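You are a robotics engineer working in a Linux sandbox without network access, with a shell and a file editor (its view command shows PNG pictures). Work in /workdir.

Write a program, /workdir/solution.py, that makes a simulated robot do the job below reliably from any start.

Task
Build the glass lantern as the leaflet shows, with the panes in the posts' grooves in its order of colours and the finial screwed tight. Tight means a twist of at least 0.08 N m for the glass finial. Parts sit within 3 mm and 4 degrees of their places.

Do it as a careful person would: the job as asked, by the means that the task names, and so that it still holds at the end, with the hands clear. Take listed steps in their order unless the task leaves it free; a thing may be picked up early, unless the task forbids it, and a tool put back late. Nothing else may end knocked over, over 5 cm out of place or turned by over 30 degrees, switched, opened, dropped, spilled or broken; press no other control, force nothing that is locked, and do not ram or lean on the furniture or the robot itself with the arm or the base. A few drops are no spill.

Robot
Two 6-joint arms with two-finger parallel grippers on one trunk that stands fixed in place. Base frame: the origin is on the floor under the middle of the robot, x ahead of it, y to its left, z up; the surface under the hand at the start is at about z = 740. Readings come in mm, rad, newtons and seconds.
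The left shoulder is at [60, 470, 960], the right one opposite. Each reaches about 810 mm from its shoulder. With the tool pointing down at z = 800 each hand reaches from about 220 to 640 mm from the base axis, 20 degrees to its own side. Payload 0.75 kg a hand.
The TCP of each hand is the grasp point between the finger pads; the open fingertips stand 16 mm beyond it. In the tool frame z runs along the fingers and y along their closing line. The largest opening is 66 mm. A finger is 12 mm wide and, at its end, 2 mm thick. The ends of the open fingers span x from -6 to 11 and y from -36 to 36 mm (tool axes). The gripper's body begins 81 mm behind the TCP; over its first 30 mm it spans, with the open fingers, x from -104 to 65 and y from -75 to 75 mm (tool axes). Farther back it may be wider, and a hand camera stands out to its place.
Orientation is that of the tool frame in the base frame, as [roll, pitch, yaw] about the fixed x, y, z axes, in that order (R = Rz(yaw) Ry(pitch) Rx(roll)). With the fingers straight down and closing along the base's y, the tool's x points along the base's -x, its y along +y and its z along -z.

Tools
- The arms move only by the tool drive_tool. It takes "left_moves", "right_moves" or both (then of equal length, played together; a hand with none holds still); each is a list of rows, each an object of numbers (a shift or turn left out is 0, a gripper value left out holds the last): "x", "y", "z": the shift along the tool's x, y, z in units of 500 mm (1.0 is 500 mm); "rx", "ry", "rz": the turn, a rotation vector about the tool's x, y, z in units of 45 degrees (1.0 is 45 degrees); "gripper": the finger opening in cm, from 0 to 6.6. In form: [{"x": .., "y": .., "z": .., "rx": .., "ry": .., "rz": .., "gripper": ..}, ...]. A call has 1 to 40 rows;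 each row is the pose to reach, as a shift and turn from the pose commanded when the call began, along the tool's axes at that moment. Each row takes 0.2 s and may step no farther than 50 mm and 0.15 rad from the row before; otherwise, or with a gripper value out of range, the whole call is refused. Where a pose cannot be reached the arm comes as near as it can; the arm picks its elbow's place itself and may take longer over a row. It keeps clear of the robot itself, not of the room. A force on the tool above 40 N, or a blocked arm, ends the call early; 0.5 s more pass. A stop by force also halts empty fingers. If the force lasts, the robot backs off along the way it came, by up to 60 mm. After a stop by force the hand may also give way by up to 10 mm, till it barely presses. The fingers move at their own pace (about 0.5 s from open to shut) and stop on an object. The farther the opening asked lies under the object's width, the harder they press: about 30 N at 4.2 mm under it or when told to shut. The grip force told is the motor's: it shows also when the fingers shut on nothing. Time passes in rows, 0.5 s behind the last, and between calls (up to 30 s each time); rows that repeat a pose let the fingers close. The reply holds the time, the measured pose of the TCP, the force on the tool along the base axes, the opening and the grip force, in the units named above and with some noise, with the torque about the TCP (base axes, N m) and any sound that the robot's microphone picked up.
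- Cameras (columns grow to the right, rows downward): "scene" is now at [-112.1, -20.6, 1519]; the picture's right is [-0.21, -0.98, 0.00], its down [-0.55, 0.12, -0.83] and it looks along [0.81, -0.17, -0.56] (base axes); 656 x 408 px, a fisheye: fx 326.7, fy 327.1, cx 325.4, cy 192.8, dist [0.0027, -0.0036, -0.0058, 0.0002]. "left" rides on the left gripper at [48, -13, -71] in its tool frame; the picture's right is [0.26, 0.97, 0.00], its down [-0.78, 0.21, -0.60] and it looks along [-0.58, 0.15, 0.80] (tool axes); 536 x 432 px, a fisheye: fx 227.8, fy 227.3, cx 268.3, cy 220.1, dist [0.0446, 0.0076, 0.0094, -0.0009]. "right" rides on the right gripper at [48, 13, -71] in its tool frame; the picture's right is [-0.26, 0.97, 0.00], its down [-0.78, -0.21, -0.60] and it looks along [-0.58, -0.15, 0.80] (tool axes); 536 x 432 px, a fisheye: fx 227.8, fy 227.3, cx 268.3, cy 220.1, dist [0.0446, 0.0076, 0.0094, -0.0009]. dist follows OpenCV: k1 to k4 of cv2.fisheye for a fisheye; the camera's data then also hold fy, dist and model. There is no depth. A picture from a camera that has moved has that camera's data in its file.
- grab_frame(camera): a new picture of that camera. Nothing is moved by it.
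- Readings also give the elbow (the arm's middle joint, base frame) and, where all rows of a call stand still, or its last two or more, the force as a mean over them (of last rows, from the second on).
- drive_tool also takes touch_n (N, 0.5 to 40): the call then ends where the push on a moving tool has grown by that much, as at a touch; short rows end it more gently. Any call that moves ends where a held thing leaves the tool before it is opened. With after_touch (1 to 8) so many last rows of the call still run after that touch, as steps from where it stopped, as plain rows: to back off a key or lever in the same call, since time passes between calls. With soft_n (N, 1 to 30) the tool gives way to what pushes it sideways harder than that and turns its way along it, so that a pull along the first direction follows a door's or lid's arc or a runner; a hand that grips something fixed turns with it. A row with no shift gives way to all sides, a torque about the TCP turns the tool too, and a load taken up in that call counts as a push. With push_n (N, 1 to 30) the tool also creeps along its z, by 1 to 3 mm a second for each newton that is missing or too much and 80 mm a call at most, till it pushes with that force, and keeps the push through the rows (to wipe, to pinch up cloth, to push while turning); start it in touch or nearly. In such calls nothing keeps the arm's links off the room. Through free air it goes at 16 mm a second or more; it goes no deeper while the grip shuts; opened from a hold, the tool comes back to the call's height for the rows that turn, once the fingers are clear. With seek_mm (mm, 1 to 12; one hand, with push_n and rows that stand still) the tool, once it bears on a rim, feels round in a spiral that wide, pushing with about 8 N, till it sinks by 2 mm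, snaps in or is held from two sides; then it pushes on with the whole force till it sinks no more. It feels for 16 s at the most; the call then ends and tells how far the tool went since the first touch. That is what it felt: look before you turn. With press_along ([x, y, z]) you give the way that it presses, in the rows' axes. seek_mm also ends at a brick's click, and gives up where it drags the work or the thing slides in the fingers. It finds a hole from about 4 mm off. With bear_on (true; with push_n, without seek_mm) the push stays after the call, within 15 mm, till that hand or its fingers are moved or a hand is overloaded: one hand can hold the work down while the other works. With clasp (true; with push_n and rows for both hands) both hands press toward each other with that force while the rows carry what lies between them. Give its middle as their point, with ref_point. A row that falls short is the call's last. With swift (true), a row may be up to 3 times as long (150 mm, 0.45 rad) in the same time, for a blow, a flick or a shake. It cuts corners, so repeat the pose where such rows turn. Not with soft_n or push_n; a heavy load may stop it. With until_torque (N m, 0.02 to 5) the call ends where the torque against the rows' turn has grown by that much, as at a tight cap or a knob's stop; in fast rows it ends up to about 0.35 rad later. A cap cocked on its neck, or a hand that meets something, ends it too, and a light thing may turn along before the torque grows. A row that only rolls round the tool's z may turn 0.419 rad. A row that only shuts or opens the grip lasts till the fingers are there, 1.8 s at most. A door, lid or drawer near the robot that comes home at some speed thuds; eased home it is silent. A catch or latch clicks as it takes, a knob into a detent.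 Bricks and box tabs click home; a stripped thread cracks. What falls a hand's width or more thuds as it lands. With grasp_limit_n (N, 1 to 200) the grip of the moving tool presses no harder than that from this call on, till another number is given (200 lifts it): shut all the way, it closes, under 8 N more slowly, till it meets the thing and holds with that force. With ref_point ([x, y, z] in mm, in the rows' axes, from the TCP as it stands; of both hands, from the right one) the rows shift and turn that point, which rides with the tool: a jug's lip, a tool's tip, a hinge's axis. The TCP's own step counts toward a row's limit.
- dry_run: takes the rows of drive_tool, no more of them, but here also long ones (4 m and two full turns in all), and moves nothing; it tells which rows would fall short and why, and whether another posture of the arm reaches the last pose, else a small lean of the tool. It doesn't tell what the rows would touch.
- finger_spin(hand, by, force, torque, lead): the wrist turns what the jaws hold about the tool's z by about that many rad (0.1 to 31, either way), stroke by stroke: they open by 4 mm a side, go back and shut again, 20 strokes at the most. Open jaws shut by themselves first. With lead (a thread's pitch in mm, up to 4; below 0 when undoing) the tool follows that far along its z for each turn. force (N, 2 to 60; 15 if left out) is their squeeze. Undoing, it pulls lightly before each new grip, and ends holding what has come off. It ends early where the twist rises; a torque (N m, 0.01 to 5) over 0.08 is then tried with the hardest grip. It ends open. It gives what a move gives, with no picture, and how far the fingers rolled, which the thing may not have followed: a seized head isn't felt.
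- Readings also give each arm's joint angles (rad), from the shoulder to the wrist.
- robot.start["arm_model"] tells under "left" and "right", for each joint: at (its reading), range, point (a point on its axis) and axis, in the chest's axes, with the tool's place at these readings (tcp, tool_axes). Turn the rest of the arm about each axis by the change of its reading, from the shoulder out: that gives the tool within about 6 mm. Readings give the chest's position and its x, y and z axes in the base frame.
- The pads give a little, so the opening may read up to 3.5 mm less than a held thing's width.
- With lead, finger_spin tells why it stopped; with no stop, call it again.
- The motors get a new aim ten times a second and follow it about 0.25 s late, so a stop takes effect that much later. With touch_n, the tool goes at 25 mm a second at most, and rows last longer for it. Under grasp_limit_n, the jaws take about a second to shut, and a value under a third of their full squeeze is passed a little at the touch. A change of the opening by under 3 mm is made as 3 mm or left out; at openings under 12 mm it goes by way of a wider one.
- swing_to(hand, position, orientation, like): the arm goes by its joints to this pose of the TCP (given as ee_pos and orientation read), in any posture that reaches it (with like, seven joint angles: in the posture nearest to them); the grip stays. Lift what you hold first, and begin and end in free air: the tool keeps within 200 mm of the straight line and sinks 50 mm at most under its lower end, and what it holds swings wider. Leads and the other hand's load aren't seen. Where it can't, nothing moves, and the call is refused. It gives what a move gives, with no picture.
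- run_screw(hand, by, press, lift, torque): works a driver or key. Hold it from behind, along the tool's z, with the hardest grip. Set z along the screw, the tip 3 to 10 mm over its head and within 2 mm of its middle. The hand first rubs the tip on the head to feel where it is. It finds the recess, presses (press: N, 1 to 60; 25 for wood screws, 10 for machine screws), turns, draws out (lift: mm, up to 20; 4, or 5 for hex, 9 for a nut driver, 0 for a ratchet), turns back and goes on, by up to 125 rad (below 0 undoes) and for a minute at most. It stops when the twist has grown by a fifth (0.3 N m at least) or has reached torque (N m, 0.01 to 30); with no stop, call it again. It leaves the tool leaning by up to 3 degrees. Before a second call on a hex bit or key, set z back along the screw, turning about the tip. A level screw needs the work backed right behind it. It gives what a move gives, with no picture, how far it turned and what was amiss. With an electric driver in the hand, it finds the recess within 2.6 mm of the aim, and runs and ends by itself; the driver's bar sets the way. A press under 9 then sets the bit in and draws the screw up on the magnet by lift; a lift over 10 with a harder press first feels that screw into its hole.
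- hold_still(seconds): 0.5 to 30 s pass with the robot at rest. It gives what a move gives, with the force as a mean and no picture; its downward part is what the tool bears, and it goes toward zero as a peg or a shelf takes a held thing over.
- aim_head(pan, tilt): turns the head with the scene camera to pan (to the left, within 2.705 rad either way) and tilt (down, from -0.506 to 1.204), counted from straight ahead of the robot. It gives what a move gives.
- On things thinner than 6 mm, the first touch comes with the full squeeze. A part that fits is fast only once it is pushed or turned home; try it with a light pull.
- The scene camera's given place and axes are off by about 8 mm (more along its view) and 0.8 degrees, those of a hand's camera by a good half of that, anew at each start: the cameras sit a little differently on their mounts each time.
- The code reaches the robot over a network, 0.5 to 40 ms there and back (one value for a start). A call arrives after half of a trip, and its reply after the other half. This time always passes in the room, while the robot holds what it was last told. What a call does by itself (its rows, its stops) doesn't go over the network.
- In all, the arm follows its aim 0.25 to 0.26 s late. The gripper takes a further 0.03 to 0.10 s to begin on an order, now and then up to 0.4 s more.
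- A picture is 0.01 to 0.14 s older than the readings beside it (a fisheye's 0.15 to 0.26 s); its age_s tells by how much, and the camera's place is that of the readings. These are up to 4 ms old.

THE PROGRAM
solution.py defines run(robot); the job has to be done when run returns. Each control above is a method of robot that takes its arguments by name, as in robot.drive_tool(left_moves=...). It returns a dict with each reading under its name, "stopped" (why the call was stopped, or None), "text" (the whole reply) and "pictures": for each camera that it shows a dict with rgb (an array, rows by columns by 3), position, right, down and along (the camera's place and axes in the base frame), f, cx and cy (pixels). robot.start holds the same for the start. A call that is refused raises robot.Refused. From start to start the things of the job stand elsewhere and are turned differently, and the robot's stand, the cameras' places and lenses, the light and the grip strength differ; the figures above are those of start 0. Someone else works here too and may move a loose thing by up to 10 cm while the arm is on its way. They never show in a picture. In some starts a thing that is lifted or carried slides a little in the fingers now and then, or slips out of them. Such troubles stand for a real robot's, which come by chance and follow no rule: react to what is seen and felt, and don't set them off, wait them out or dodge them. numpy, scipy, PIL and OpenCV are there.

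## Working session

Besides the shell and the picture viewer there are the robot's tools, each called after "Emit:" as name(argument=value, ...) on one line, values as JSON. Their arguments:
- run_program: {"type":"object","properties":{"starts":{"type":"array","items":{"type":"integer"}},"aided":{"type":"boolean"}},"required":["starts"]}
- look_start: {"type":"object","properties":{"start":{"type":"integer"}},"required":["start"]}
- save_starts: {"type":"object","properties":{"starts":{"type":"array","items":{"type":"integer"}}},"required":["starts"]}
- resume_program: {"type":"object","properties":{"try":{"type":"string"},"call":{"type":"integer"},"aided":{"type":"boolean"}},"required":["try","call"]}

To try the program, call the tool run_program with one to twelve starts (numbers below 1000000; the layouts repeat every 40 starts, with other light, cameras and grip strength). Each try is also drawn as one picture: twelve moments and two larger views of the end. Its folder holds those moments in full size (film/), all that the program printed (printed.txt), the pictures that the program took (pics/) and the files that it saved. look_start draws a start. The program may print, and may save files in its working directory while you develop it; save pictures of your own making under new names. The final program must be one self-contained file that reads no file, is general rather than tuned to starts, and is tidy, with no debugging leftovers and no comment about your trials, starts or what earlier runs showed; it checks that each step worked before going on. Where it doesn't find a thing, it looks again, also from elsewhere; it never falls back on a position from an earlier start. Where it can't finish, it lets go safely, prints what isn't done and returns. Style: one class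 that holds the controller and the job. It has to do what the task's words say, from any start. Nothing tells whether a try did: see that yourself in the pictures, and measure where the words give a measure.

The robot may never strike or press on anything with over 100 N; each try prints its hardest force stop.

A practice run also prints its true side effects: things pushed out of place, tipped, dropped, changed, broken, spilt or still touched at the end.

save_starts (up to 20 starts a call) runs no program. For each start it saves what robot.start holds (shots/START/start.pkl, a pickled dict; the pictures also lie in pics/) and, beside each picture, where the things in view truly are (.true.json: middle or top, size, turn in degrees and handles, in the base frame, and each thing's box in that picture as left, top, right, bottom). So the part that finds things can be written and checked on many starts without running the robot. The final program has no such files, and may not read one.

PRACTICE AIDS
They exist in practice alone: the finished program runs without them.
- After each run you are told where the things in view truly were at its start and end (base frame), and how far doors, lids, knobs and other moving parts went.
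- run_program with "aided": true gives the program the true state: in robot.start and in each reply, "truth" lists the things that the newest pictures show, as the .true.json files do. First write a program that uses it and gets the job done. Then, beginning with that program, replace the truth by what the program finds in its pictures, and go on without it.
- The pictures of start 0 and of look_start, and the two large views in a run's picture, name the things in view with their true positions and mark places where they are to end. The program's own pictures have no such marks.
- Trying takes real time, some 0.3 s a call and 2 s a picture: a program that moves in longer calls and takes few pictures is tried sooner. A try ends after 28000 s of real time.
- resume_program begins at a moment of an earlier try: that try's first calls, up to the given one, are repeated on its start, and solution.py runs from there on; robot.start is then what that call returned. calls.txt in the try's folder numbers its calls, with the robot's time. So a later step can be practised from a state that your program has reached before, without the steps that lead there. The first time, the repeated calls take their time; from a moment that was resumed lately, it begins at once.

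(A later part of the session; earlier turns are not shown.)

```bash
cd /workdir; cat src/c_vision.py src/d_move.py
```

```text
    # ------------------------------------------------------------------ seeing

    def picture(self, camera):
        """A new picture, with maps of its colours and of the distance to edges of eight directions."""
        data = self.robot.grab_frame(camera=camera)["pictures"][camera]
        if camera == "scene":
            axes = Rotation.from_matrix(np.c_[data["right"], data["down"], data["along"]])
            self.nodes["head"].pose = frame(data["position"], axes.as_rotvec())
        rgb = cv2.GaussianBlur(np.asarray(data["rgb"], np.float32), (0, 0), 0.6)
        view = SimpleNamespace(camera=camera, dist=data["dist"], focal=np.array([data["f"], data["fy"]]),
                               centre=np.array([data["cx"], data["cy"]]), pose=self.pose(camera),
                               rgb=rgb, robot=self.robot_solids(camera))
        rows, columns = np.mgrid[:rgb.shape[0], :rgb.shape[1]]
        view.open = np.hypot(columns - data["cx"], rows - data["cy"]) < 1.13 * data["f"]
        view.open[:4], view.open[-4:], view.open[:, :4], view.open[:, -4:] = False, False, False, False

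        dx, dy = (cv2.Sobel(100 * np.log(rgb + 30), cv2.CV_32F, *d) for d in ((1, 0), (0, 1)))
        edge = cv2.Canny(dx.astype(np.int16), dy.astype(np.int16), 20, 36, L2gradient=True) > 0
        normal = 0.5 * np.arctan2(2 * (dx * dy).sum(2), (dx * dx - dy * dy).sum(2))
        view.gaps = np.stack([cv2.distanceTransform(
            np.uint8(~(edge & (np.abs(wrap(normal - i * np.pi / 8, np.pi)) < 0.4))), cv2.DIST_L2, 3) for i in range(8)])

        plain = rgb[view.open & (rgb.max(2) < 1.25 * rgb.min(2))]
        white = np.median(plain[plain[:, 1] > 0.6 * np.percentile(plain[:, 1], 95)], axis=0)
        logs = np.log((rgb + 4) / white)
        tint = np.dstack([logs.mean(2), logs[..., 0] - logs[..., 1], logs[..., 1] - logs[..., 2]])
        view.colours = {name: 1 / (1 + (np.square((tint - mean) / spread).sum(2) / 4) ** 2)
                        for name, (mean, spread) in COLOURS.items()}
        view.colours["glass"] = np.max([view.colours[c] for c in AROUND], axis=0)
        return view

    def marks(self, view, names, pose, spacing=3.0):
        """Edge points and coloured points of the parts that show if the first has this pose in the camera."""
        eye, back = inv(pose)[:3, 3], inv(self.pose(names[0]))
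        edges, paint = [], {}
        for name in names:
            node, m = self.nodes[name], back @ self.pose(name)
            edges.append(carry(m, node.shape.edges))
            for body in node.shape.outlines:
                corners = carry(m, body.corners)
                order = cv2.convexHull(np.float32(project(view, carry(pose, corners))), returnPoints=False)[:, 0]
                edges.append(rim(corners[order]))
            for colour, points in node.shape.paint.items():
                paint.setdefault(node.colour or colour, []).append(carry(m, points))
        edges = np.concatenate(edges)
        ends = project(view, carry(pose, edges))
        lengths = np.linalg.norm(ends[:, 1] - ends[:, 0], axis=1) + 1e-6
        points, runs = along(edges, lengths, int(np.clip(lengths.sum() / spacing, 30, 600)))

        own = [placed(body, back) for body in self.solids(names)]
        to_part = inv(view.pose @ pose)
        others = [placed(body, to_part) for body in self.solids(self.parts(names))]
        robot = [placed(body, to_part) for body in view.robot]

        def shows(p):
            inside = view.open[pixels(view, project(view, carry(pose, p)))]
            return inside & ~hidden(eye, p, others, -0.3) & ~hidden(eye, p, robot, 1.5)

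        facing = ~hidden(eye, points, own, -0.3)
        keep = facing & shows(points)
        paint = {colour: np.concatenate(p) for colour, p in paint.items()}
        return SimpleNamespace(points=points[keep], runs=runs[keep], share=keep.sum() / max(facing.sum(), 1),
                               paint={colour: p[shows(p)] for colour, p in paint.items()})

    def rate(self, view, marks, poses, slack, usable=None):
        """How well each of many poses fits, from 0 to 1, by edges within some pixels and by colour."""
        usable = view.open if usable is None else usable
        hits = count = 0
        for colour, points in marks.paint.items():
            at = pixels(view, project(view, carry(poses, points)))
            hits, count = hits + (view.colours[colour][at] * usable[at]).sum(1), count + usable[at].sum(1)
        by_colour = (hits + 0.15) / (count + 0.5)
        if slack is None:
            return by_colour, count
        step = slice(None, None, 1 + len(marks.points) // 160)
        uv = project(view, carry(poses, marks.points[step]))
        run = project(view, carry(poses, (marks.points + marks.runs)[step])) - uv
        way = np.rint(np.arctan2(run[..., 1], run[..., 0]) * 8 / np.pi + 4).astype(int) % 8
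        at = pixels(view, uv)
        by_edges = (usable[at] / (1 + np.square(view.gaps[(way,) + at] / slack))).sum(1) / (usable[at].sum(1) + 2)
        return 0.65 * by_edges + 0.35 * by_colour, count

    def anneal(self, rate, guesses, spread, slack):
        """Improves a crowd of guesses with ever finer steps; gives them back, the best first."""
        while True:
            scores = rate(guesses, max(slack, 1.2))
            order = np.argsort(-scores)
            if slack < 1.2:
                return guesses[order], scores[order]
            slack, spread, best = slack * 0.55, spread * 0.55, guesses[order[:50]]
            steps = self.random.normal(size=(500, guesses.shape[1])) @ spread.T
            guesses = np.r_[best, np.tile(best, (10, 1)) + steps]

    def edge_offsets(self, view, uv, normals, reach):
        """Pixels along each normal to the nearest clear edge, and that edge's strength."""
        steps = np.arange(-reach - 1.5, reach + 1.51, 0.5)
        profile = 0
        for aside in (-1, 0, 1):
            at = np.float32((uv + aside * normals[:, ::-1] * (-1, 1))[:, None] + steps[:, None] * normals[:, None])
            profile = profile + cv2.remap(view.rgb, at[..., 0], at[..., 1], cv2.INTER_CUBIC) / 3
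        profile = 100 * profile / (profile.mean(1, keepdims=True) + 30)
        slope, steps = np.linalg.norm(profile[:, 3:] - profile[:, :-3], axis=2) / 1.5, steps[1:-2] + 0.25
        peaks = np.where((slope[:, 1:-1] >= slope[:, :-2]) & (slope[:, 1:-1] > slope[:, 2:]), slope[:, 1:-1], 0)
        i, k = (np.sqrt(peaks) * np.exp(-np.square(steps[1:-1] / reach))).argmax(1), np.arange(len(uv))
        a, b, c = slope[k, i], slope[k, i + 1], slope[k, i + 2]
        return steps[i + 1] + np.clip(0.25 * (a - c) / np.minimum(a - 2 * b + c, -1e-6), -0.5, 0.5), peaks[k, i]

    def refine(self, view, marks, prior, doubt, shift):
        """Draws a pose (as a shift from the prior) onto the edges; also gives what the edges tell about it."""
        stiffness = np.linalg.inv(doubt)
        for reach in (3.0, 2.0, 1.5, 1.5):
            pose = prior @ twist(shift)
            uv = project(view, carry(pose, marks.points))
            run = project(view, carry(pose, marks.points + 0.1 * marks.runs)) - uv
            normals = run[:, ::-1] * (-1, 1) / (np.linalg.norm(run, axis=1)[:, None] + 1e-9)
            nudges = np.array([0.01, 0.01, 0.01, 1e-4, 1e-4, 1e-4])
            moved = project(view, carry(pose @ twist(np.diag(nudges)), marks.points)) - uv
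            slopes = ((moved * normals).sum(2) / nudges[:, None]).T
            offsets, strength = self.edge_offsets(view, uv, normals, reach)
            trust, step = np.clip((strength - 2.5) / 5, 0, 1), np.zeros(6)
            for _ in range(3):
                weights = trust / (1 + np.square((offsets - slopes @ step) / (0.45 * reach))) ** 2 / 0.8
                told = slopes.T @ (slopes * weights[:, None])
                step = np.linalg.solve(told + stiffness, slopes.T @ (weights * offsets) - stiffness @ shift)
            shift = shift + step
        return shift, told, np.mean((strength > 3) * np.exp(-np.square(offsets - slopes @ step)))

    def fit(self, view, marks, prior, doubt):
        """The best pose near the prior, or None if too little of the part is in sight."""
        if len(marks.points) < 12:
            return None
        spread = np.linalg.cholesky(doubt)
        stiffness = np.linalg.inv(doubt)
        uv = project(view, carry(np.r_[prior @ twist(spread.T), [prior]], marks.points))
        blur = np.sqrt(np.square(uv[:6] - uv[6]).sum((0, 2)).mean())

        def rate(shifts, slack):
            return self.rate(view, marks, prior @ twist(shifts), slack)[0] - 0.004 * (shifts @ stiffness * shifts).sum(1)

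        def settle(start):
            shift, told, quality = self.refine(view, marks, prior, doubt, start)
            colour, count = self.rate(view, marks, (prior @ twist(shift))[None], None)
            colour, surprise = colour[0] if np.any(count) else 0.5, shift @ stiffness @ shift
            return SimpleNamespace(shift=shift, told=told, quality=quality, colour=colour, surprise=surprise,
                                   score=quality + 0.3 * colour - 0.004 * surprise)

        best = settle(np.zeros(6))
        if blur > 1.0:
            guesses = 1.3 * self.random.normal(size=(int(min(150 * blur, 2000)), 6)) @ spread.T
            starts = list(self.anneal(rate, guesses, 0.8 * spread, 0.5 * blur)[0][[0, 10]])
            lengthwise = best.shift + np.outer(np.linspace(-3, 3, 90), np.eye(6)[2] * np.sqrt(doubt[2, 2]))
            starts.append(lengthwise[rate(lengthwise, 2.0).argmax()])
            best = max([best] + [settle(start) for start in starts], key=lambda f: f.score)
        return best

    def believe(self, view, name, prior, doubt, fit, floor):
        """Puts a fit into the filter, which trusts it no better than the floor (mm)."""
        told = fit.told + 1e-3 * np.linalg.inv(doubt)
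        noise = np.linalg.inv(told)
        measured = fit.shift + noise @ np.linalg.solve(doubt, fit.shift)
        g = self.sensitivity(view.camera, name)
        self.correct(g, measured, noise + np.diag(np.square([floor] * 3 + [floor / 100] * 3)))
        view.pose = self.pose(view.camera)

    def match(self, view, names, floor=0.1, jumped=False):
        """Measures parts as one body.  True if seen, False if missing, None if out of sight."""
        node = self.nodes[names[0]]
        prior, doubt = self.between(view.camera, names[0]), self.doubt(view.camera, names[0])
        marks = self.marks(view, names, prior)
        fit = self.fit(view, marks, prior, doubt) if marks.share > 0.25 or len(marks.points) > 50 else None
        if fit is None:
            return None
        if not jumped and (fit.quality < 0.55 or node.parent in TOOLS):
            jump = self.jump(names[0])
            other = self.fit(view, marks, prior, doubt + jump)
            if other.score > fit.score + 0.04 and other.quality > 0.5:
                self.note("jump", names[0], other.shift, fit.score, other.score)
                node.pose = node.pose @ twist(jump @ np.linalg.solve(doubt + jump, other.shift))
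                self.cov[node.slot, node.slot] += jump
                return self.match(view, names, floor, True)
        seen = fit.quality > 0.45 and fit.quality + fit.colour > 0.8 and fit.surprise < 60
        self.report(view, names[0], marks, fit, seen)
        if seen:
            self.believe(view, names[0], prior, doubt, fit, floor)
        return seen

    def jump(self, name):
        """How far a part may have gone unnoticed: slid between the fingers, been pushed, or rocked in its seat."""
        node = self.nodes[name]
        if node.parent in TOOLS:
            spread = adjoint(inv(node.pose) @ frame(PAD)) * (3, 0.3, 7, 0.01, 0.08, 0.01)
        elif node.parent is None:
            spread = np.diag((6, 6, 0, 0, 0, 0.06 * bool(node.shape.period)))
        else:
            spread = np.diag((1, 1, 2, 0.04, 0.04, 0.04))
        return spread @ spread.T

    def look(self, camera, *wanted):
        """Takes a picture and measures the large things in it, then the wanted parts.  Tells what was seen."""
        view = self.picture(camera)
        if camera in SIDE and self.doubt(camera, f"{camera} tool")[:3, :3].trace() > 9:
            self.match_fingers(view)
        large = [n for n in LARGE if self.nodes[n].found and self.nodes[n].parent is None]
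        if large and self.doubt(camera, large[0])[3:5, 3:5].trace() > 0.01 ** 2:
            self.match(view, [m for n in large for m in self.family(n)], 2.0)
        view.seen = {}
        for name in large:
            whole = name.endswith("stand")
            view.seen[name] = self.match(view, self.family(name) if whole else [name], 1.0 if whole else 0.1)
        for name in wanted:
            if name not in view.seen:
                view.seen[name] = self.match(view, [name])
        return view

    def report(self, *a):
        pass

    def match_fingers(self, view):
        """Measures how the camera sits on its hand, by the fingers in its picture."""
        tool, edges = f"{view.camera} tool", FINGER_EDGES + (0, self.opening[view.camera] / 2, 0)
        edges = np.r_[edges, edges * (1, -1, 1)]
        points, runs = along(edges, np.linalg.norm(edges[:, 1] - edges[:, 0], axis=1), 200)
        marks = SimpleNamespace(points=points, runs=runs, paint={}, share=1)
        prior, doubt = self.between(view.camera, tool), self.doubt(view.camera, tool)
        fit = self.fit(view, marks, prior, doubt)
        self.report(view, tool, marks, fit, fit.quality > 0.4)
        if fit.quality > 0.4:
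            self.believe(view, tool, prior, doubt, fit, 0.4)

    def search(self, name, views, near=None):
        """Looks for a part on the table, anywhere or about a place, in several pictures at once."""
        node, names = self.nodes[name], self.family(name)
        back, paint, edges = inv(self.pose(name)), {}, []
        for n in names:
            edges.append(carry(back @ self.pose(n), self.nodes[n].shape.edges))
            for colour, points in self.nodes[n].shape.paint.items():
                paint.setdefault(self.nodes[n].colour or colour, []).append(carry(back @ self.pose(n), points))
        edges = np.concatenate(edges)
        points, runs = along(edges, np.linalg.norm(edges[:, 1] - edges[:, 0], axis=1), 150 if node.shape.period else 24)
        marks = SimpleNamespace(points=points, runs=runs, paint={c: np.concatenate(p) for c, p in paint.items()})
        total = sum(len(p) for p in marks.paint.values())

        masks = []
        for view in views:
            covered = np.uint8(~view.open)
            for body in self.solids(self.parts(names)) + view.robot:
                corners = carry(inv(view.pose), body.corners)
                pairs = corners[:, None] + np.linspace(0, 1, 4)[:, None, None, None] * (corners - corners[:, None])
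                ahead = pairs[pairs[..., 2] > 5]
                if len(ahead):
                    cv2.fillConvexPoly(covered, cv2.convexHull(np.int32(project(view, ahead))), 1)
            masks.append(cv2.dilate(covered, np.ones((3, 3), np.uint8)) == 0)

        def rate(guesses, slack):
            poses = frame(guesses * (1, 1, 0) + (0, 0, TABLE), guesses * (0, 0, 1))
            rated = [self.rate(v, marks, inv(v.pose) @ poses, slack, m) for v, m in zip(views, masks)]
            return sum(s * n for s, n in rated) / (sum(n for _, n in rated) + 0.3 * total)

        step, period = (10, node.shape.period) if node.shape.period else (4, 0.1)
        xs, ys = np.arange(180, 790, step), np.arange(-520, 580, step)
        if near is not None:
            xs, ys = xs[np.abs(xs - near[0]) < 150], ys[np.abs(ys - near[1]) < 150]
        guesses = grid(xs, ys, heading(self.pose(name)) + np.arange(-period / 2, period / 2, 0.2))
        scores = np.concatenate([rate(part, None) for part in np.array_split(guesses, 1 + len(guesses) // 4000)])
        guesses, scores = self.anneal(rate, guesses[np.argsort(-scores)[:800]], np.diag([step, step, 0.15]), 4.0)
        self.report_search(name, guesses, scores)
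        if scores[0] < 0.3:
            return False
        x, y, yaw = guesses[0]
        self.reset(name, None, upright(x, y, TABLE, yaw), (12, 12, 0.2, 0.001, 0.001, 0.06 * bool(node.shape.period)))
        for n in names:
            self.nodes[n].found = True
        return True

    def report_search(self, *a):
        pass

    def enter_parts(self):
        """The parts of the kit, and how posts and panes stand in their stands."""
        for name in ("plinth", "roof", "post stand", "pane stand", "tea light", "finial"):
            self.add(name, None, np.eye(4), np.zeros(6), name)
        for name, x in zip(POSTS, (-82.5, -27.5, 27.5, 82.5)):
            self.add(name, "post stand", upright(x, 0, 8), (0.7, 0.7, 0.2, 0.012, 0.012, 0.03), "post")
        for name, (x, y, _) in zip(PANES, square(55.5, 39, 0)):
            self.add(name, "pane stand", upright(x, y, 6), (1.5, 1.0, 0.2, 0.03, 0.003, 0.015), "pane")

    # ------------------------------------------------------------------ moving

    def angles(self, hand, tool=None):
        """True joint angles: the present ones, or those for a tool pose."""
        if tool is None:
            return self.joints[hand] + self.nodes[f"{hand} arm"].offset
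        return inverse(hand, inv(self.pose(f"{hand} shoulder")) @ tool)

    def tool_at(self, hand, q):
        return self.pose(f"{hand} shoulder") @ forward(hand, q)[0]

    def tool(self, hand):
        return self.pose(f"{hand} tool")

    def send(self, hand, commands, grip=None, **options):
        """Plays commanded joint angles as rows."""
        back = inv(forward(hand, self.aim[hand])[0])
        rows = []
        for q in commands:
            step = untwist(back @ forward(hand, q)[0]) / np.repeat((500, np.pi / 4), 3)
            rows.append(dict(zip(("x", "y", "z", "rx", "ry", "rz"), step.tolist())))
            if grip is not None:
                rows[-1]["gripper"] = float(grip) / 10
        reply = self.take(self.robot.drive_tool(**{f"{hand}_moves": rows}, **options))
        self.aim[hand] = commands[-1]
        if reply["stopped"]:
            self.aim[hand] = self.joints[hand]
            raise Setback(reply["stopped"])

    def drive(self, hand, path, grip=None, free=True, pace=40.0, **options):
        """Follows true joint angles.  Each joint is led by as much as it sticks, so that it gets there."""
        offset = self.nodes[f"{hand} arm"].offset
        at = before = self.joints[hand]
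        commands = [self.aim[hand]]
        for q in path:
            change = q - offset - at
            goal = np.where(np.abs(change) > 0.0008, q - offset - SAG + STICK * np.sign(change), commands[-1])
            at = np.where(np.abs(change) > 0.0008, q - offset, at)
            last, count = commands[-1], 1
            while True:
                tools = [forward(hand, last + (goal - last) * i / count)[0] for i in range(count + 1)]
                steps = np.array([untwist(inv(a) @ b) for a, b in zip(tools, tools[1:])])
                need = max(np.linalg.norm(steps[:, :3], axis=1).max() / pace, np.linalg.norm(steps[:, 3:], axis=1).max() / 0.135)
                if need <= 1:
                    break
                count = max(count + 1, int(count * need))
            commands += [last + (goal - last) * (i + 1) / count for i in range(count)]
        commands = commands[1:] + commands[-1:]
        for start in range(0, len(commands), 40):
            self.send(hand, commands[start:start + 40], grip, **options)
        if free:
            gain = np.clip(0.45 + 5 * np.abs(at - before).max(), 0, 1)
            self.aim[hand] = commands[-1] + gain * (self.joints[hand] - at)

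    def line(self, hand, start, end, step=20.0):
        """Joint angles along a straight line between two tool poses."""
        shift = untwist(inv(start) @ end)
        count = int(max(np.linalg.norm(shift[:3]) / step, np.linalg.norm(shift[3:]) / 0.1)) + 1
        return [self.angles(hand, start @ twist(shift * (i + 1) / count)) for i in range(count)]

    def pushing(self, hand, tool, point, force):
        """The pose to aim at for the soft arm to push with this force at this point while the tool stays."""
        q = self.angles(hand, tool)
        _, points, axes = forward(hand, q)
        return self.tool_at(hand, q + np.cross(axes, point - points) @ force / STIFFNESS)

    def slide(self, hand, end, step=20.0, **options):
        self.drive(hand, self.line(hand, self.tool(hand), end, step), **options)

    def grip(self, hand, opening, **options):
        self.send(hand, [self.aim[hand]] * 3, opening, **options)
        return self.opening[hand]

    def room(self, hand, without=()):
        """The parts that an arm must keep off, and the one that it holds."""
        held = self.family(f"{hand} tool")[1:]
        names = self.parts(list(without) + held)
        cloud = np.concatenate([carry(self.pose(n), self.nodes[n].shape.cloud) for n in names])
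        load = [placed(body, self.between(f"{hand} tool", n)) for n in self.parts() if n in held
                for body in self.nodes[n].shape.solids]
        return SimpleNamespace(cloud=cloud, load=load)

    def clearance(self, hand, q, cloud, bodies):
        """Least distance of bodies on the tool, and of the arm itself, from points and from the table."""
        tool, points, _ = forward(hand, q)
        shoulder = self.pose(f"{hand} shoulder")
        tool, points = shoulder @ tool, carry(shoulder, points)
        near, least = carry(inv(tool), cloud), 60.0
        for body in bodies:
            within = near[((near > body.corners.min(0) - least) & (near < body.corners.max(0) + least)).all(1)]
            if len(within):
                least = min(least, (within @ body.faces[:, :3].T + body.faces[:, 3]).max(1).min())
            least = min(least, (body.corners @ tool[2, :3]).min() + tool[2, 3] - TABLE + 4)
        for a, b in ((points[2], points[3]), (points[3], tool[:3, 3] - 120 * tool[:3, 2])):
            t = np.clip((cloud - a) @ (b - a) / ((b - a) @ (b - a)), 0, 1)
            least = min(least, np.linalg.norm(cloud - a - t[:, None] * (b - a), axis=1).min() - 55, b[2] - TABLE - 55)
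        return least

    def travel(self, hand, end, grip=None):
        """Goes to a tool pose through free air: straight in the joints, or else over the top."""
        room, start = self.room(hand), self.angles(hand)
        goal = np.clip(self.angles(hand, end), JOINT_LOW, JOINT_HIGH)
        bodies = gripper_solids(hand, self.opening[hand]) + room.load
        needed = min(20, *(self.clearance(hand, q, room.cloud, bodies) - 3 for q in (start, goal)))

        def raised(q, height):
            return np.clip(self.angles(hand, upright(z=height) @ self.tool_at(hand, q)), JOINT_LOW, JOINT_HIGH)

        def drawn_in(q, share):
            return q + share * (self.angles(hand, self.parking(hand)) - q) * (0, 1, 1, 0, 0, 0)

        routes = [[]] + [[raised(start, h), raised(goal, h)] for h in (30, 60, 100, 150)]
        routes += [[raised(start, h), drawn_in(raised(start, h), 0.7), drawn_in(raised(goal, h), 0.7), raised(goal, h)]
                   for h in (60, 150)]
        best, best_gap = None, -np.inf
        for route in routes:
            stops = [start, *route, goal]
            gap = min(self.clearance(hand, a + (b - a) * t, room.cloud, bodies) for a, b in zip(stops, stops[1:])
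                      for t in np.linspace(0, 1, 3 + int(np.abs(b - a).max() / 0.05)))
            if gap > best_gap:
                best, best_gap = stops, gap
            if gap >= needed:
                break
        if best_gap < min(needed, 5):
            raise Setback("there is no free way for the arm")
        self.drive(hand, best[1:], grip)

    def parking(self, hand):
        return upright(260, 470 * SIDE[hand], 1050, -0.87 * SIDE[hand]) @ leaning(0.7)

    def park(self, hand):
        self.travel(hand, self.parking(hand))

    def unfold(self):
        """Takes both arms aside, out of the head's sight."""
        for hand in SIDE:
            self.aim[hand] = self.joints[hand] - SAG
            self.drive(hand, [self.angles(hand, self.parking(hand))], OPEN)
        self.take(self.robot.aim_head(pan=0.0, tilt=0.87))
```

```bash
cd /workdir; cat src/e_plan.py src/f_find.py
```

```text
    # ------------------------------------------------------------------ planning

    def ease(self, hand, tools, rise=0.0):
        """How far within the joints' ranges each tool pose is, also if raised.  Half a unit is plenty."""
        back = inv(self.pose(f"{hand} shoulder"))
        q = np.array([inverse(hand, back @ upright(z=z) @ tools) for z in {0.0, rise}])
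        return np.minimum((np.minimum(q - JOINT_LOW, JOINT_HIGH - q) * (3, 4, 1, 3, 1.5, 3)).min((0, -1)), 0.55)

    def rate_grasps(self, hand, name, seats, rise):
        """How good each grasp is for taking a part from where it is to each of the seats."""
        options = self.nodes[name].grasps
        ease = np.minimum(self.ease(hand, self.pose(name) @ options.poses, 35),
                          self.ease(hand, seats[..., None, :, :] @ options.poses, rise))
        return np.where(ease > 0.05, ease - 0.6 * options.cost, -1)

    def plan(self, name, seats, rise, bonus=0.0, steep=False):
        """The best hand, grasp and seat for which the gripper has room at both ends; None if there is none."""
        options, hands = self.nodes[name].grasps, list(SIDE)
        scores = np.array([self.rate_grasps(hand, name, seats, rise) for hand in hands])
        if steep:
            scores[..., options.cost > 0] = -1
        turns = np.abs(wrap(np.arctan2(seats[:, 1, 0], seats[:, 0, 0]) - heading(self.pose(name))))
        merit = np.where(scores > -1, scores + (bonus - 0.01 * turns)[:, None], -np.inf)
        cloud = self.room("left", self.family(name)).cloud

        def has_room(hand, tool):
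            return self.clearance(hand, self.angles(hand, tool), cloud, gripper_solids(hand, options.opening)) > 4

        for _ in range(400):
            i, j, k = np.unravel_index(merit.argmax(), merit.shape)
            hand, grasp = hands[i], options.poses[k]
            if merit[i, j, k] == -np.inf:
                break
            if not has_room(hand, self.pose(name) @ grasp):
                merit[i, :, k] = -np.inf
            elif has_room(hand, seats[j] @ grasp):
                return SimpleNamespace(name=name, hand=hand, grasp=grasp, seat=seats[j], score=scores[i, j, k])
            merit[i, j, k] = -np.inf
        return None

    def gaps(self, name, places, others):
        """How far a part in each of these places would be from the others."""
        cloud = np.concatenate([carry(self.pose(n), self.nodes[n].shape.cloud[::2]) for n in others])
        half = np.abs(self.nodes[name].shape.cloud[:, :2]).max(0)
        return np.array([(np.abs((cloud - m[:3, 3]) @ m[:3, :2]) - half).max(1).min() for m in places])

    def on_table(self, name, places):
        corners = carry(places, square(*np.abs(self.nodes[name].shape.cloud[:, :2]).max(0), 0))
        return (corners[..., 0] > np.polyval(self.front, corners[..., 1])).all(1)

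    def plan_site(self):
        """Where the plinth should stand for both arms to build on it; None if it may stay."""
        x, y, yaw = grid(np.arange(290, 420, 12), np.arange(-120, 80, 12), np.arange(9) * QUARTER / 9).T
        sites = upright(x, y, TABLE, yaw)
        fixed = self.gaps("plinth", sites, self.family("post stand") + self.family("pane stand"))
        sites = np.r_[[self.pose("plinth")], sites[self.on_table("plinth", sites) & (fixed > 15)]]

        def loss(name, seats, rise, hand):
            return np.square(0.55 - self.rate_grasps(hand, name, sites[:, None] @ seats, rise).max(-1))

        posts = [loss(name, POST_SEATS, 35, "left") for name in POSTS]
        panes = [loss(self.pane(c), PANE_SEATS, 125, "right").reshape(-1, 4, 2).min(2) for c in AROUND]
        total = np.min([sum(posts[i][:, k] for i, k in enumerate(order)) for order in permutations(range(4))], 0)
        total += np.min([sum(panes[i][:, (i + k) % 4] for i in range(4)) for k in range(4)], 0)
        total += np.minimum(*(loss("roof", ROOF_SEATS, 25, hand).min(1) for hand in SIDE))
        total += 3 * np.square(0.55 - np.maximum(*(self.ease(hand, sites @ upright(z=205) @ leaning(0)) for hand in SIDE)))
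        total[1:] += 0.1 + 0.08 * sum(self.gaps("plinth", sites[1:], [name]) < 15 for name in LOOSE)
        self.report_site(sites, total)
        return sites[total.argmin()] if total.argmin() else None

    def plan_aside(self, name, site, seats):
        """Takes a loose part to a free place, off the plinth's site, from where it can well be fitted."""
        x, y, yaw = grid(np.arange(280, 600, 25), np.arange(-400, 401, 25), np.arange(4) * QUARTER).T
        places = upright(x, y, TABLE, yaw)
        half = np.abs(self.nodes[name].shape.cloud[:, :2]).max()
        gaps = np.minimum(self.gaps(name, places, self.parts([name])), np.hypot(x - site[0, 3], y - site[1, 3]) - 85 - half)
        keep = self.on_table(name, upright(-15) @ places) & (gaps > 15)
        steep = self.nodes[name].grasps.poses[self.nodes[name].grasps.cost < 0.02]
        use = np.max([np.minimum(self.ease(hand, places[keep, None] @ steep).max(1),
                                 self.ease(hand, site @ seats[:, None] @ steep).max()) for hand in SIDE], 0)
        return self.plan(name, places[keep], 30, 2 * use + 0.005 * np.minimum(gaps[keep], 50))

    def report_site(self, *a):
        pass

    def pane(self, colour):
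        return next(name for name in PANES if self.nodes[name].colour == colour)

    def plan_post(self, posts, sockets):
        """The post to fit next: the hardest one of the best pairing of posts and sockets."""
        seats = self.pose("plinth") @ POST_SEATS
        score = {name: np.max([self.rate_grasps(hand, name, seats, 35) for hand in SIDE], (0, -1)) for name in posts}
        pairings = [list(zip(posts, order)) for order in permutations(sockets)]
        for pairs in sorted(pairings, key=lambda pairs: sum((0.55 - score[name][k]) ** 2 for name, k in pairs)):
            for name, k in sorted(pairs, key=lambda pair: score[pair[0]][pair[1]]):
                plan = self.plan(name, seats[[k]], 35)
                if plan and plan.score > min(score[name][k] - 0.1, 0.3):
                    return plan
        return None

    # ------------------------------------------------------------------ finding

    def survey(self):
        """Finds the table's edge and all parts, and tells the panes' colours and the posts' grooves."""
        self.enter_parts()
        self.unfold()
        views = [self.picture("scene")]
        for name in LARGE:
            if self.search(name, views):
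                self.match(views[0], self.family(name), 1.0)
        views += [self.look(hand) for hand in SIDE]
        for name in SMALL:
            self.search(name, views)
        self.read_front(views[0])
        self.read_colours(views + [self.inspect("right", "pane stand", 0.0)])
        self.park("right")
        views = [self.inspect("left", "post stand", side) for side in (-0.7, 0.7)]
        for name in POSTS:
            self.read_grooves(views, name)

    def report_votes(self, *a):
        pass

    def inspect(self, hand, name, side):
        """Looks at a stand from above its front, and from this far round to the side."""
        stand = self.pose(name)
        yaw, tilt, distance = grid(wrap(heading(stand) - QUARTER, np.pi) + side + np.linspace(-0.4, 0.4, 5),
                                   (0.3, 0.5, 0.7), (140, 180, 220)).T
        tools = upright(*stand[:2, 3], TABLE + 100, yaw) @ leaning(tilt) @ upright(z=-distance)
        merit = self.ease(hand, tools) - 0.002 * distance - 0.3 * np.abs(yaw - yaw.mean()) - 0.1 * tilt
        self.travel(hand, tools[np.where(tools[:, 2, 3] > TABLE + 200, merit, -np.inf).argmax()], OPEN)
        return self.look(hand, *[n for n in SMALL if self.nodes[n].found])

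    def read_front(self, view):
        """The table's front edge as a line x(y): the middle one of the lines through its steps from dark to bright."""
        xs, ys = np.arange(170, 330, 2.0), np.arange(-400, 401, 40.0)
        at = pixels(view, project(view, carry(inv(view.pose), grid(xs, ys, (TABLE,)))))
        tone = view.rgb[at].mean(1).reshape(len(xs), -1)
        edge = xs[2:-2][(tone[4:] - tone[:-4]).argmax(0)]
        slope = np.median((edge[10:] - edge[:-10]) / (ys[10:] - ys[:-10]))
        self.front = (slope, np.median(edge - slope * ys))

    def read_colours(self, views):
        votes = np.zeros((4, 4))
        for view, (i, name) in product(views, enumerate(PANES)):
            pose = inv(view.pose) @ self.pose(name)
            at = pixels(view, project(view, carry(pose, self.marks(view, [name], pose).paint["glass"])))
            votes[i] += [view.colours[colour][at].sum() for colour in AROUND]
        best = max(permutations(range(4)), key=lambda order: votes[range(4), order].sum())
        for name, k in zip(PANES, best):
            self.nodes[name].colour = AROUND[k]
        self.report_votes(votes)

    def read_grooves(self, views, name):
        """Turns a post's model so that its grooves lie where the top shows notches.  Tells if it had to."""
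        node, notches = self.nodes[name], np.zeros(4)
        kept = node.pose
        for view in views:
            best, pose = 0, None
            for quarter in QUARTERS:
                node.pose = kept @ quarter
                prior = inv(view.pose) @ self.pose(name)
                marks = self.marks(view, [name], prior)
                fit = self.fit(view, marks, prior, self.doubt(view.camera, name))
                if fit and len(marks.points) * (fit.quality - 0.4) > best:
                    best, pose = len(marks.points) * (fit.quality - 0.4), prior @ twist(fit.shift) @ inv(quarter)
            if pose is None or hidden(view.pose[:3, 3], carry(view.pose @ pose, square(9, 9, POST_LENGTH)), view.robot, 0).any():
                continue
            spots = np.r_[square(5.5, 5.5, POST_LENGTH)[None], carry(QUARTERS, square(0.7, 1, POST_LENGTH, 6.5))]
            tones = np.log(view.rgb[pixels(view, project(view, carry(pose, spots)))] + 10)
            notches += np.linalg.norm(tones[1:] - np.median(tones[0], axis=0), axis=2).mean(1) ** 0.5
        turn = (notches + np.roll(notches, -1)).argmax()
        self.note("grooves", name, notches * 10, turn)
        node.pose = kept @ QUARTERS[turn]
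        return turn > 0

    def find(self, hand, name):
        """Measures a part with the hand's camera."""
        view = self.look(hand, name)
        if not view.seen[name]:
            self.doubtful.add(name)
            raise Setback(f"the {name} is not seen where it should be")
        return view

    def review(self):
        """Looks the table over afresh, with both arms aside, and searches for what is not where it was."""
        views = [self.look(camera, *[n for n in SMALL if self.nodes[n].parent is None]) for camera in ("scene", *SIDE)]
        for name in LARGE + SMALL:
            if self.nodes[name].parent is None:
                seen = [view.seen[name] for view in views]
                if name in self.doubtful or seen.count(True) <= seen.count(False):
                    if not self.search(name, views):
                        raise Setback(f"the {name} cannot be found")
        self.doubtful.clear()
```

```bash
cd /workdir; cat src/g_handle.py src/h_job.py dev/dbg.py dev/xc.py dev/x10.py dev/res.sh dev/z1.py dev/mk.sh dev/lg.sh
```

```text
    # ------------------------------------------------------------------ handling

    def is_parked(self, hand):
        return np.linalg.norm((self.tool(hand) - self.parking(hand))[:3, 3]) < 80

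    def call_in(self, hand):
        """Makes way for a hand."""
        for other in SIDE:
            if other != hand and not self.is_parked(other):
                self.park(other)

    def pick(self, plan):
        """Takes a part as planned and lifts it clear."""
        hand, name, options = plan.hand, plan.name, self.nodes[plan.name].grasps

        def goal(height):
            return upright(z=height) @ self.pose(name) @ plan.grasp

        self.call_in(hand)
        self.travel(hand, goal(35) @ upright(z=-50), options.opening)
        view = self.find(hand, name)
        if name in POSTS and self.read_grooves([view], name):
            raise Setback(f"the grooves of {name} face another way")
        self.slide(hand, goal(32), 10)
        self.find(hand, name)
        self.slide(hand, goal(0), 10)
        for _ in range(3):
            self.find(hand, name)
            if np.abs((self.tool(hand) - goal(0))[:3, 3]).max() < 1.5:
                break
            self.slide(hand, goal(0))
        self.note("pick", name, untwist(inv(goal(0)) @ self.tool(hand)))
        width = self.grip(hand, 0)
        self.note("width", width, self.reading[f"{hand}_grip_force"])
        if not options.width - 4 < width < options.width + 2:
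            raise Setback(f"the fingers did not close on the {name}")
        plan.origin = self.nodes[name].parent, self.nodes[name].pose
        self.held = plan
        self.attach(name, f"{hand} tool")
        self.loosen(name, (1, 1, 0.5, 0.015, 0.015, 0.02))
        self.slide(hand, upright(z=35) @ self.tool(hand), 5)
        self.check_hold(hand, name, 1.5)

    def note(self, *a):
        pass

    def check_hold(self, hand, name, play):
        """Measures a part in the hand, where it may have slid by about so much."""
        self.loosen(name, np.multiply(play, (1, 1, 1, 0.012, 0.012, 0.012)))
        self.find(hand, name)

    def steer(self, hand, name, poses, step=1.5, forces=None, **options):
        """Moves the held part through these poses, pushing at its foot with a force at each."""
        tools = [pose @ self.between(name, f"{hand} tool") for pose in poses]
        if forces is not None:
            tools = [self.pushing(hand, tool, pose[:3, 3], force) for tool, pose, force in zip(tools, poses, forces)]
        tools.insert(0, self.tool(hand))
        self.drive(hand, [q for a, b in zip(tools, tools[1:]) for q in self.line(hand, a, b, step)], **options)

    def bring(self, hand, name, pose):
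        self.travel(hand, pose @ self.between(name, f"{hand} tool"))
        self.check_hold(hand, name, 0.7)

    def release(self, hand, name, parent):
        """Lets go of a part that stands on the table or the parent, and draws the hand away."""
        self.attach(name, parent)
        self.held = None
        self.grip(hand, self.nodes[name].grasps.opening)
        self.loosen(name, (1, 1, 1.5, 0.02, 0.02, 0.02))
        self.slide(hand, upright(z=35) @ self.tool(hand), 6)

    def shift(self, plan):
        """Moves a part to another place on the table."""
        hand, name = plan.hand, plan.name
        self.pick(plan)
        self.bring(hand, name, upright(z=25) @ plan.seat)
        self.steer(hand, name, [upright(z=4) @ plan.seat], 10)
        self.steer(hand, name, [upright(z=-3) @ plan.seat], free=False)
        self.release(hand, name, None)
        x, y, yaw = *self.pose(name)[:2, 3], heading(self.pose(name))
        self.observe(None, name, upright(x, y, TABLE, yaw), (1e3, 1e3, 0.2, 0.001, 0.001, 1e3))
        self.find(hand, name)

    def watch(self, hand, name, play):
        """Measures a held part against the lantern, which may have been nudged."""
        self.loosen("plinth", np.multiply(play, (1, 1, 0, 0, 0, 0.01)))
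        self.loosen(name, np.multiply(play, (1, 1, 1, 0.012, 0.012, 0.012)))
        if name == "roof":
            self.look("left" if hand == "right" else "right", name, *POSTS)
        self.find(hand, name)

    def miss(self, name, seat):
        """How far a part is from its seat in the plinth's frame: shift and turn."""
        return untwist(inv(seat) @ self.between("plinth", name))

    def dock(self, hand, name, seat, fit, corner):
        """Sets the held part in a close fit.  Tells whether it went in.

        It is tipped so that one corner dips first, and that corner is stroked against the wall
        of the fit, a little lower each time, until the rest drops in too."""
        way, down = np.array([np.cos(corner), np.sin(corner), 0]), np.array([0, 0, -1.0])

        def at(aside, dip, share=1.0):
            turn = share * fit.tilt * np.cross((0, 0, 1), way)
            return self.pose("plinth") @ seat @ frame(aside * way + (0, 0, fit.depth + share * fit.tilt * fit.radius - dip), turn)

        for dip in (-9, -3):
            self.steer(hand, name, [at(fit.off, dip)], 8)
            self.watch(hand, name, 0.1)
        self.note("dock", name, untwist(inv(at(fit.off, -3)) @ self.pose(name)))
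        push = fit.push * (self.pose("plinth") @ seat)[:3, :3] @ way
        strokes = [stroke for dip in (1.0, 2.2, 3.4, 4.6) for stroke in ((at(fit.off, dip), 0 * push), (at(fit.on, dip), push))]
        poses, forces = zip(*strokes, (at(fit.on / 2, 6), push + down))
        self.steer(hand, name, poses, 2.0, forces, free=False)
        self.note("swept", self.miss(name, seat))
        self.watch(hand, name, 1.0)
        miss = self.miss(name, seat)
        self.note("seen", miss)
        if miss[2] > fit.depth - fit.caught or np.hypot(*miss[:2]) > 5:
            return False
        self.steer(hand, name, [at(0, min(fit.depth, 6), 0), at(0, fit.depth, 0)], 2.0, [0.5 * down, 2.5 * down], free=False)
        self.note("home", self.miss(name, seat))
        return self.miss(name, seat)[2] < 3

    def thread(self, hand, name, seat, side):
        """Feeds the held pane into the grooves of two posts and down.  Tells whether it went in.

        The posts rock in their sockets.  One lower corner goes down between them and finds the first
        groove by a sideways wiggle; that post is pushed out till the other corner can follow."""
        top, half = POST_LENGTH - TENON, PANE_WIDTH / 2
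        posts = [n for n in POSTS if abs((inv(seat) @ self.nodes[n].pose)[1, 3]) < SOCKET]

        def go(*stops, step=1.5, **options):
            """Moves the leading corner through stops (out, aside, dip, lean); tells if both posts stand upright."""
            self.steer(hand, name, [self.pose("plinth") @ seat @ frame((side * out, aside, top - dip), (0, side * lean, 0))
                                    @ upright(-side * half) for out, aside, dip, lean in stops], step, **options)
            self.loosen(name, (0.5, 0.3, 0.5, 0.003, 0.01, 0.003))
            for post in posts:
                self.loosen(post, (0.2, 0.2, 0, 0.015, 0.015, 0.015))
            view = self.look(hand, name, *posts)
            tops = np.array([(inv(seat) @ self.nodes[n].pose @ upright(z=POST_LENGTH))[0, 3] for n in posts])
            self.note("go", stops[-1], self.miss(name, seat), tops, [view.seen[n] for n in (name, *posts)])
            return not any((np.abs(tops - self.miss(name, seat)[0]) > SOCKET + 3.5) & (np.abs(tops) > SOCKET + 2.5))

        go((28, 0, -8, 0.2), step=8)
        go((28, 0, 8, 0.2), step=4)
        go((35, 0, 8, 0.2), (36, 3, 8, 0.2), (37, -3, 8, 0.2), (37, 3, 8, 0.2), (38, 0, 8, 0.2), (44, 0, 8, 0.17))
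        go((45, 0, 9, 0), (half, 0, 11, 0))
        for reach in (3, 4, 5):
            if go((half, reach, 13, 0), (half, -reach, 15, 0), (half, reach, 17, 0), (half, 0, 20, 0)):
                break
        for dip in (65, 108):
            if not go((half, 0, dip, 0), step=4, touch_n=12):
                return False
        self.steer(hand, name, [self.pose("plinth") @ seat], 1.5, [(0, 0, -2.0)], free=False)
        self.note("home", self.miss(name, seat))
        return self.miss(name, seat)[2] < 3
    # ------------------------------------------------------------------ the job

    def lay_out(self):
        site = self.plan_site()
        if site is not None:
            for name in LOOSE:
                if self.gaps("plinth", [site], [name])[0] < 15:
                    self.shift(self.plan_aside(name, site, SEATS[name]))
            self.shift(self.plan("plinth", site @ QUARTERS, 30))

    def insert(self, plan, fit):
        hand, name = plan.hand, plan.name
        seat = inv(self.pose("plinth")) @ plan.seat
        self.pick(plan)
        self.bring(hand, name, self.pose("plinth") @ seat @ upright(z=fit.depth + 25))
        corners = np.arange(0.5, 4) * QUARTER
        turns = fit.tilt * np.c_[-np.sin(corners), np.cos(corners), 0 * corners]
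        ease = self.ease(hand, self.pose("plinth") @ seat @ frame((0, 0, fit.depth), turns) @ plan.grasp)
        for corner in np.tile(corners[np.argsort(-ease)[:2]], 3):
            if self.dock(hand, name, seat, fit, corner):
                break
            self.slide(hand, upright(z=12) @ self.tool(hand), 4)
            self.check_hold(hand, name, 0.7)
        else:
            raise Setback(f"the {name} does not go in")
        self.release(hand, name, "plinth")
        self.find(hand, name)
        self.note("seated", name, untwist(inv(seat) @ self.nodes[name].pose))

    def fit_light(self):
        self.insert(self.plan("tea light", self.pose("plinth") @ LIGHT_SEATS, 30), FITS["tea light"])

    def fit_post(self):
        posts = [name for name in POSTS if self.nodes[name].parent != "plinth"]
        taken = [round(heading(self.nodes[name].pose) / QUARTER) % 4 for name in POSTS if name not in posts]
        self.insert(self.plan_post(posts, [k for k in range(4) if k not in taken]), FITS["post"])

    def pane_seats(self, colour):
        """The two ways in which a pane can stand on its side.  The first pane's side is chosen to suit all."""
        def seats(colour, turn):
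            return PANE_SEATS.reshape(4, 2, 4, 4)[(AROUND.index(colour) + turn) % 4]

        def loss(turn):
            plans = [self.plan(self.pane(c), self.pose("plinth") @ seats(c, turn), 125) for c in AROUND]
            return sum((0.55 - plan.score) ** 2 if plan else 9 for plan in plans)

        if colour == FITTING[0]:
            self.turn = min(range(4), key=loss)
        return seats(colour, self.turn)

    def fit_pane(self):
        colour = next(c for c in FITTING if self.nodes[self.pane(c)].parent != "plinth")
        plan = self.plan(self.pane(colour), self.pose("plinth") @ self.pane_seats(colour), 125)
        hand, name, seat = plan.hand, plan.name, inv(self.pose("plinth")) @ plan.seat
        self.pick(plan)
        above = seat @ upright(z=POST_LENGTH - TENON + 25)
        self.bring(hand, name, self.pose("plinth") @ above)
        sides = np.array([1, -1])
        ease = self.ease(hand, self.pose("plinth") @ seat @ frame((0, 0, 125), np.outer(sides, (0, 0.2, 0))) @ plan.grasp)
        self.note("pane", colour, hand, plan.grasp[:3, 2] * 100, plan.grasp[:3, 3], ease * 100)
        for side in np.tile(sides[np.argsort(-ease)], 2):
            self.note("side", side)
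            if self.thread(hand, name, seat, side):
                break
            self.steer(hand, name, [self.pose("plinth") @ above], 6)
        else:
            raise Setback(f"the {colour} pane does not go in")
        self.release(hand, name, "plinth")
        self.find(hand, name)
        self.note("seated", name, untwist(inv(seat) @ self.nodes[name].pose))

    def fit_roof(self):
        self.insert(self.plan("roof", self.pose("plinth") @ ROOF_SEATS, 30), FITS["roof"])

    def recover(self):
        """Gets the hands clear after a setback and finds out where things are now."""
        plan = self.held
        if plan and self.opening[plan.hand] < self.nodes[plan.name].grasps.width - 4:
            self.held = None
            self.reset(plan.name, *plan.origin, (2, 2, 0.5, 0.02, 0.02, 0.03))
            self.doubtful.add(plan.name)
        for hand in SIDE:
            if not self.is_parked(hand):
                if not self.held:
                    self.grip(hand, min(self.opening[hand] + 16, OPEN))
                self.slide(hand, upright(z=40) @ self.tool(hand), 8)
                self.park(hand)
        self.review()

    def attempt(self, step):
        for _ in range(4):
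            try:
                return step()
            except Setback as trouble:
                self.note("SETBACK", trouble)
                self.recover()
        raise Setback("gave up")



import pickle, time, traceback
np.set_printoptions(precision=1, suppress=True, linewidth=200)
class Spy:
    def __init__(s, robot, b):
        s._r, s._b, s.start, s.Refused = robot, b, robot.start, robot.Refused
    def __getattr__(s, n):
        def call(**kw):
            r = getattr(s._r, n)(**kw); b = s._b; b.calls += 1
            if 'truth' in r and r['truth']: b.truth = r['truth']
            if n == 'grab_frame': b.rgb = r['pictures'][kw['camera']]['rgb']; b.data = r['pictures'][kw['camera']]
            elif r.get('stopped') or any(k in kw for k in ('push_n','touch_n','lead','until_torque')) or any(w in r['text'] for w in ('short','ound','slid')):
                t = r['text']; b.say('REPLY', n, {k: v for k, v in kw.items() if 'moves' not in k}, r.get('stopped'), '|', ' '.join(l for l in t.split('\n') if not l.startswith(('clock','left_','right_','chest','head')))[:500])
            return r
        return call
class Dbg(LanternBuilder):
    def __init__(s, robot):
        s.calls = 0; s.f = open('dbg.txt', 'w'); s.n = 0; s.truth = []; s.notes = []
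        super().__init__(Spy(robot, s))
    def say(s, *a): print(f'[{s.calls} {s.reading["clock"]:.0f}s]', *a, file=s.f, flush=True)
    def report(s, v, n, m, ft, seen):
        s.notes.append(f"{n} {len(m.points)} q{ft.quality:.2f} c{ft.colour:.2f} s{ft.surprise:.0f}{'' if seen else ' NO'}")
    def report_search(s, n, g, sc): s.say('search', n, g[0], round(sc[0], 2))
    def report_votes(s, v): s.say('votes', v.round().astype(int).tolist())
    def note(s, *a): s.say('NOTE', *[np.r_[x[:3], np.degrees(x[3:])] if isinstance(x, np.ndarray) and x.shape == (6,) else round(x, 2) if isinstance(x, float) else x for x in a], 'F', *[s.force(h) for h in SIDE if np.linalg.norm((s.tool(h) - s.parking(h))[:3, 3]) > 80])
    def picture(s, camera):
        v = super().picture(camera); v.data = s.data; s.n += 1; v.n = s.n
        v.before = pickle.dumps(dict(nodes={k: SimpleNamespace(**{**vars(n), 'shape': None}) for k, n in s.nodes.items()}, cov=s.cov, joints=s.joints, opening=s.opening))
        return v
    def look(s, camera, *w, **k):
        v = super().look(camera, *w, **k); s.show(v); return v
    def show(s, v):
        s.say('look', v.n, v.camera, ', '.join(s.notes)); s.notes = []
        pts = [project(v, carry(P, s.marks(v, [n], P).points)) for n in s.parts() for P in [s.between(v.camera, n)]]
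        pickle.dump(dict(data=v.data, camera=v.camera, before=v.before, pts=np.concatenate(pts), truth=s.truth, poses={n: s.pose(n) for n in s.nodes}), open(f'v{v.n:03d}.pkl', 'wb'))
    def send(s, hand, commands, *a, **k):
        try: super().send(hand, commands, *a, **k)
        finally: s.log.append((s.calls, hand, commands[-1], s.joints[hand], s.reading[hand + '_ft_force'], s.reading[hand + '_wrist_torque'], s.opening[hand]))
    def rel(s, base, name):
        d = untwist(s.between(base, name)); return np.r_[d[:3], np.degrees(d[3:])]
    def tr(s, key):
        return [(t['centre'], t['yaw'], t['tilt']) for t in s.truth if key in t['name']]
    def force(s, h): return np.array(s.reading[h + '_ft_force'])
    def dump(s):
        pickle.dump({k: v for k, v in vars(s).items() if k not in ('robot', 'f', 'rgb', 'data', 'log', 'reading', 'dock')}, open(f'state{s.calls}.pkl', 'wb')); s.say('DUMP', s.calls)
    def load(s, path):
        vars(s).update(pickle.load(open('/workdir/runs/' + path, 'rb')))
        s.shapes, s.grasps = make_shapes(), make_grasps()
        for n, node in s.nodes.items():
            kind = n if n in s.shapes else n.split()[0]
            node.shape, node.grasps = s.shapes.get(kind), s.grasps.get(kind)
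def run(robot):
    b = Dbg(robot); b.log = []
    try: job(b)
    except Exception: b.say(traceback.format_exc()); print(traceback.format_exc()[-120:])
    pickle.dump(b.log, open('log.pkl', 'wb'))
def aim_at(h, p, dist, az, tilt):
    R = upright(yaw=az) @ leaning(tilt); return frame(np.array(p) - dist * R[:3, 2]) @ R
def azim(h, p): return np.arctan2(p[1] - 470 * SIDE[h], p[0] - 60)
def deg(d): return np.r_[d[:3], np.degrees(d[3:])]
def grooves(b, h):
    v = b.picture(h)
    for n in POSTS:
        base = b.nodes[n].pose.copy(); q = []
        for k in range(4):
            b.nodes[n].pose = base @ upright(yaw=k * QUARTER)
            pr = b.between(h, n); f = b.fit(v, b.marks(v, [n], pr), pr, b.doubt(h, n)); q.append(f.quality if f else 0)
        b.nodes[n].pose = base @ upright(yaw=int(np.argmax(q)) * QUARTER)
        b.say(n, np.round(np.array(q) * 100), b.pose(n)[:3, 3], np.degrees(heading(b.pose(n))))
    b.show(v)
def job(b):
    b.load(RESUME); b.take(b.robot.start)
    seat = upright(z=BOSS); name = 'finial'
    plan = b.plan(name, b.pose('roof') @ LIGHT_SEATS @ upright(z=BOSS - PLINTH_HEIGHT), 25, steep=True); hand = plan.hand
    seat = inv(b.pose('roof')) @ plan.seat
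    b.pick(plan)
    b.bring(hand, name, b.pose('roof') @ seat @ upright(z=30))
    def say(tag):
        b.loosen(name, (.3,.3,.5,.005,.005,.0)); b.loosen('roof', (.3,.3,.1,.002,.002,.005)); v = b.look(hand, 'roof', name)
        b.note(tag, untwist(inv(b.pose('roof') @ seat) @ b.pose(name)), b.rel('plinth', 'roof'), b.rel(hand + ' tool', name)[:3], b.angles(hand)[5], b.tr('finial'), b.tr('roof'))
    for z in (16, 11, 11):
        b.steer(hand, name, [b.pose('roof') @ seat @ upright(z=z)], 4); say(f'z{z}')
    b.steer(hand, name, [b.pose('roof') @ seat @ upright(z=6)], 1, free=False); say('z6')
    b.steer(hand, name, [b.pose('roof') @ seat @ upright(z=4)], 1, [(0, 0, -1)], free=False); say('z4'); b.dump()
    for by in (3, 6.3, 12.6, 25):
        r = b.take(b.robot.finger_spin(hand=hand, by=by, force=15, torque=0.12, lead=1.0)); b.say(r['text'][-700:].replace('\n', ' | '), list(r.keys()))
        if b.nodes[name].parent != 'roof': b.attach(name, 'roof')
        b.loosen(name, (.5,.5,2,.01,.01,0)); say(f'spin{by}')
#!/bin/bash
# res.sh RUN CALL xN.py
cd /workdir; dev/mk.sh "dev/xc.py dev/$3"; echo "RESUME='$1/state$2.pkl'" >> solution.py
from rv import *
ims=[]
for a in sys.argv[1:]:
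    run,i,n,z,r=a.split(':'); b,cam=load(run,int(i),True); v=b.picture(cam)
    for names in ([],[n]+(['finial'] if n=='roof' else [])): ims.append(draw(b,v,240//int(r),(n,float(z),int(r)),names,.45))
show(ims[::2]+ims[1::2],len(ims)//2)
#!/bin/bash
cd /workdir; cat src/[a-z]_*.py dev/dbg.py $1 > solution.py; python -m py_compile solution.py && wc -l solution.py
#!/bin/bash
grep -v " look " /workdir/runs/$1/dbg.txt | grep -v "'touch_n': 12} None" | sed 's/array//g; s/np.True_/T/g; s/np.False_/F/g; s/True/T/g; s/NOTE //; s/  */ /g; s/\[ /[/g' | cut -c1-${2:-170}
```

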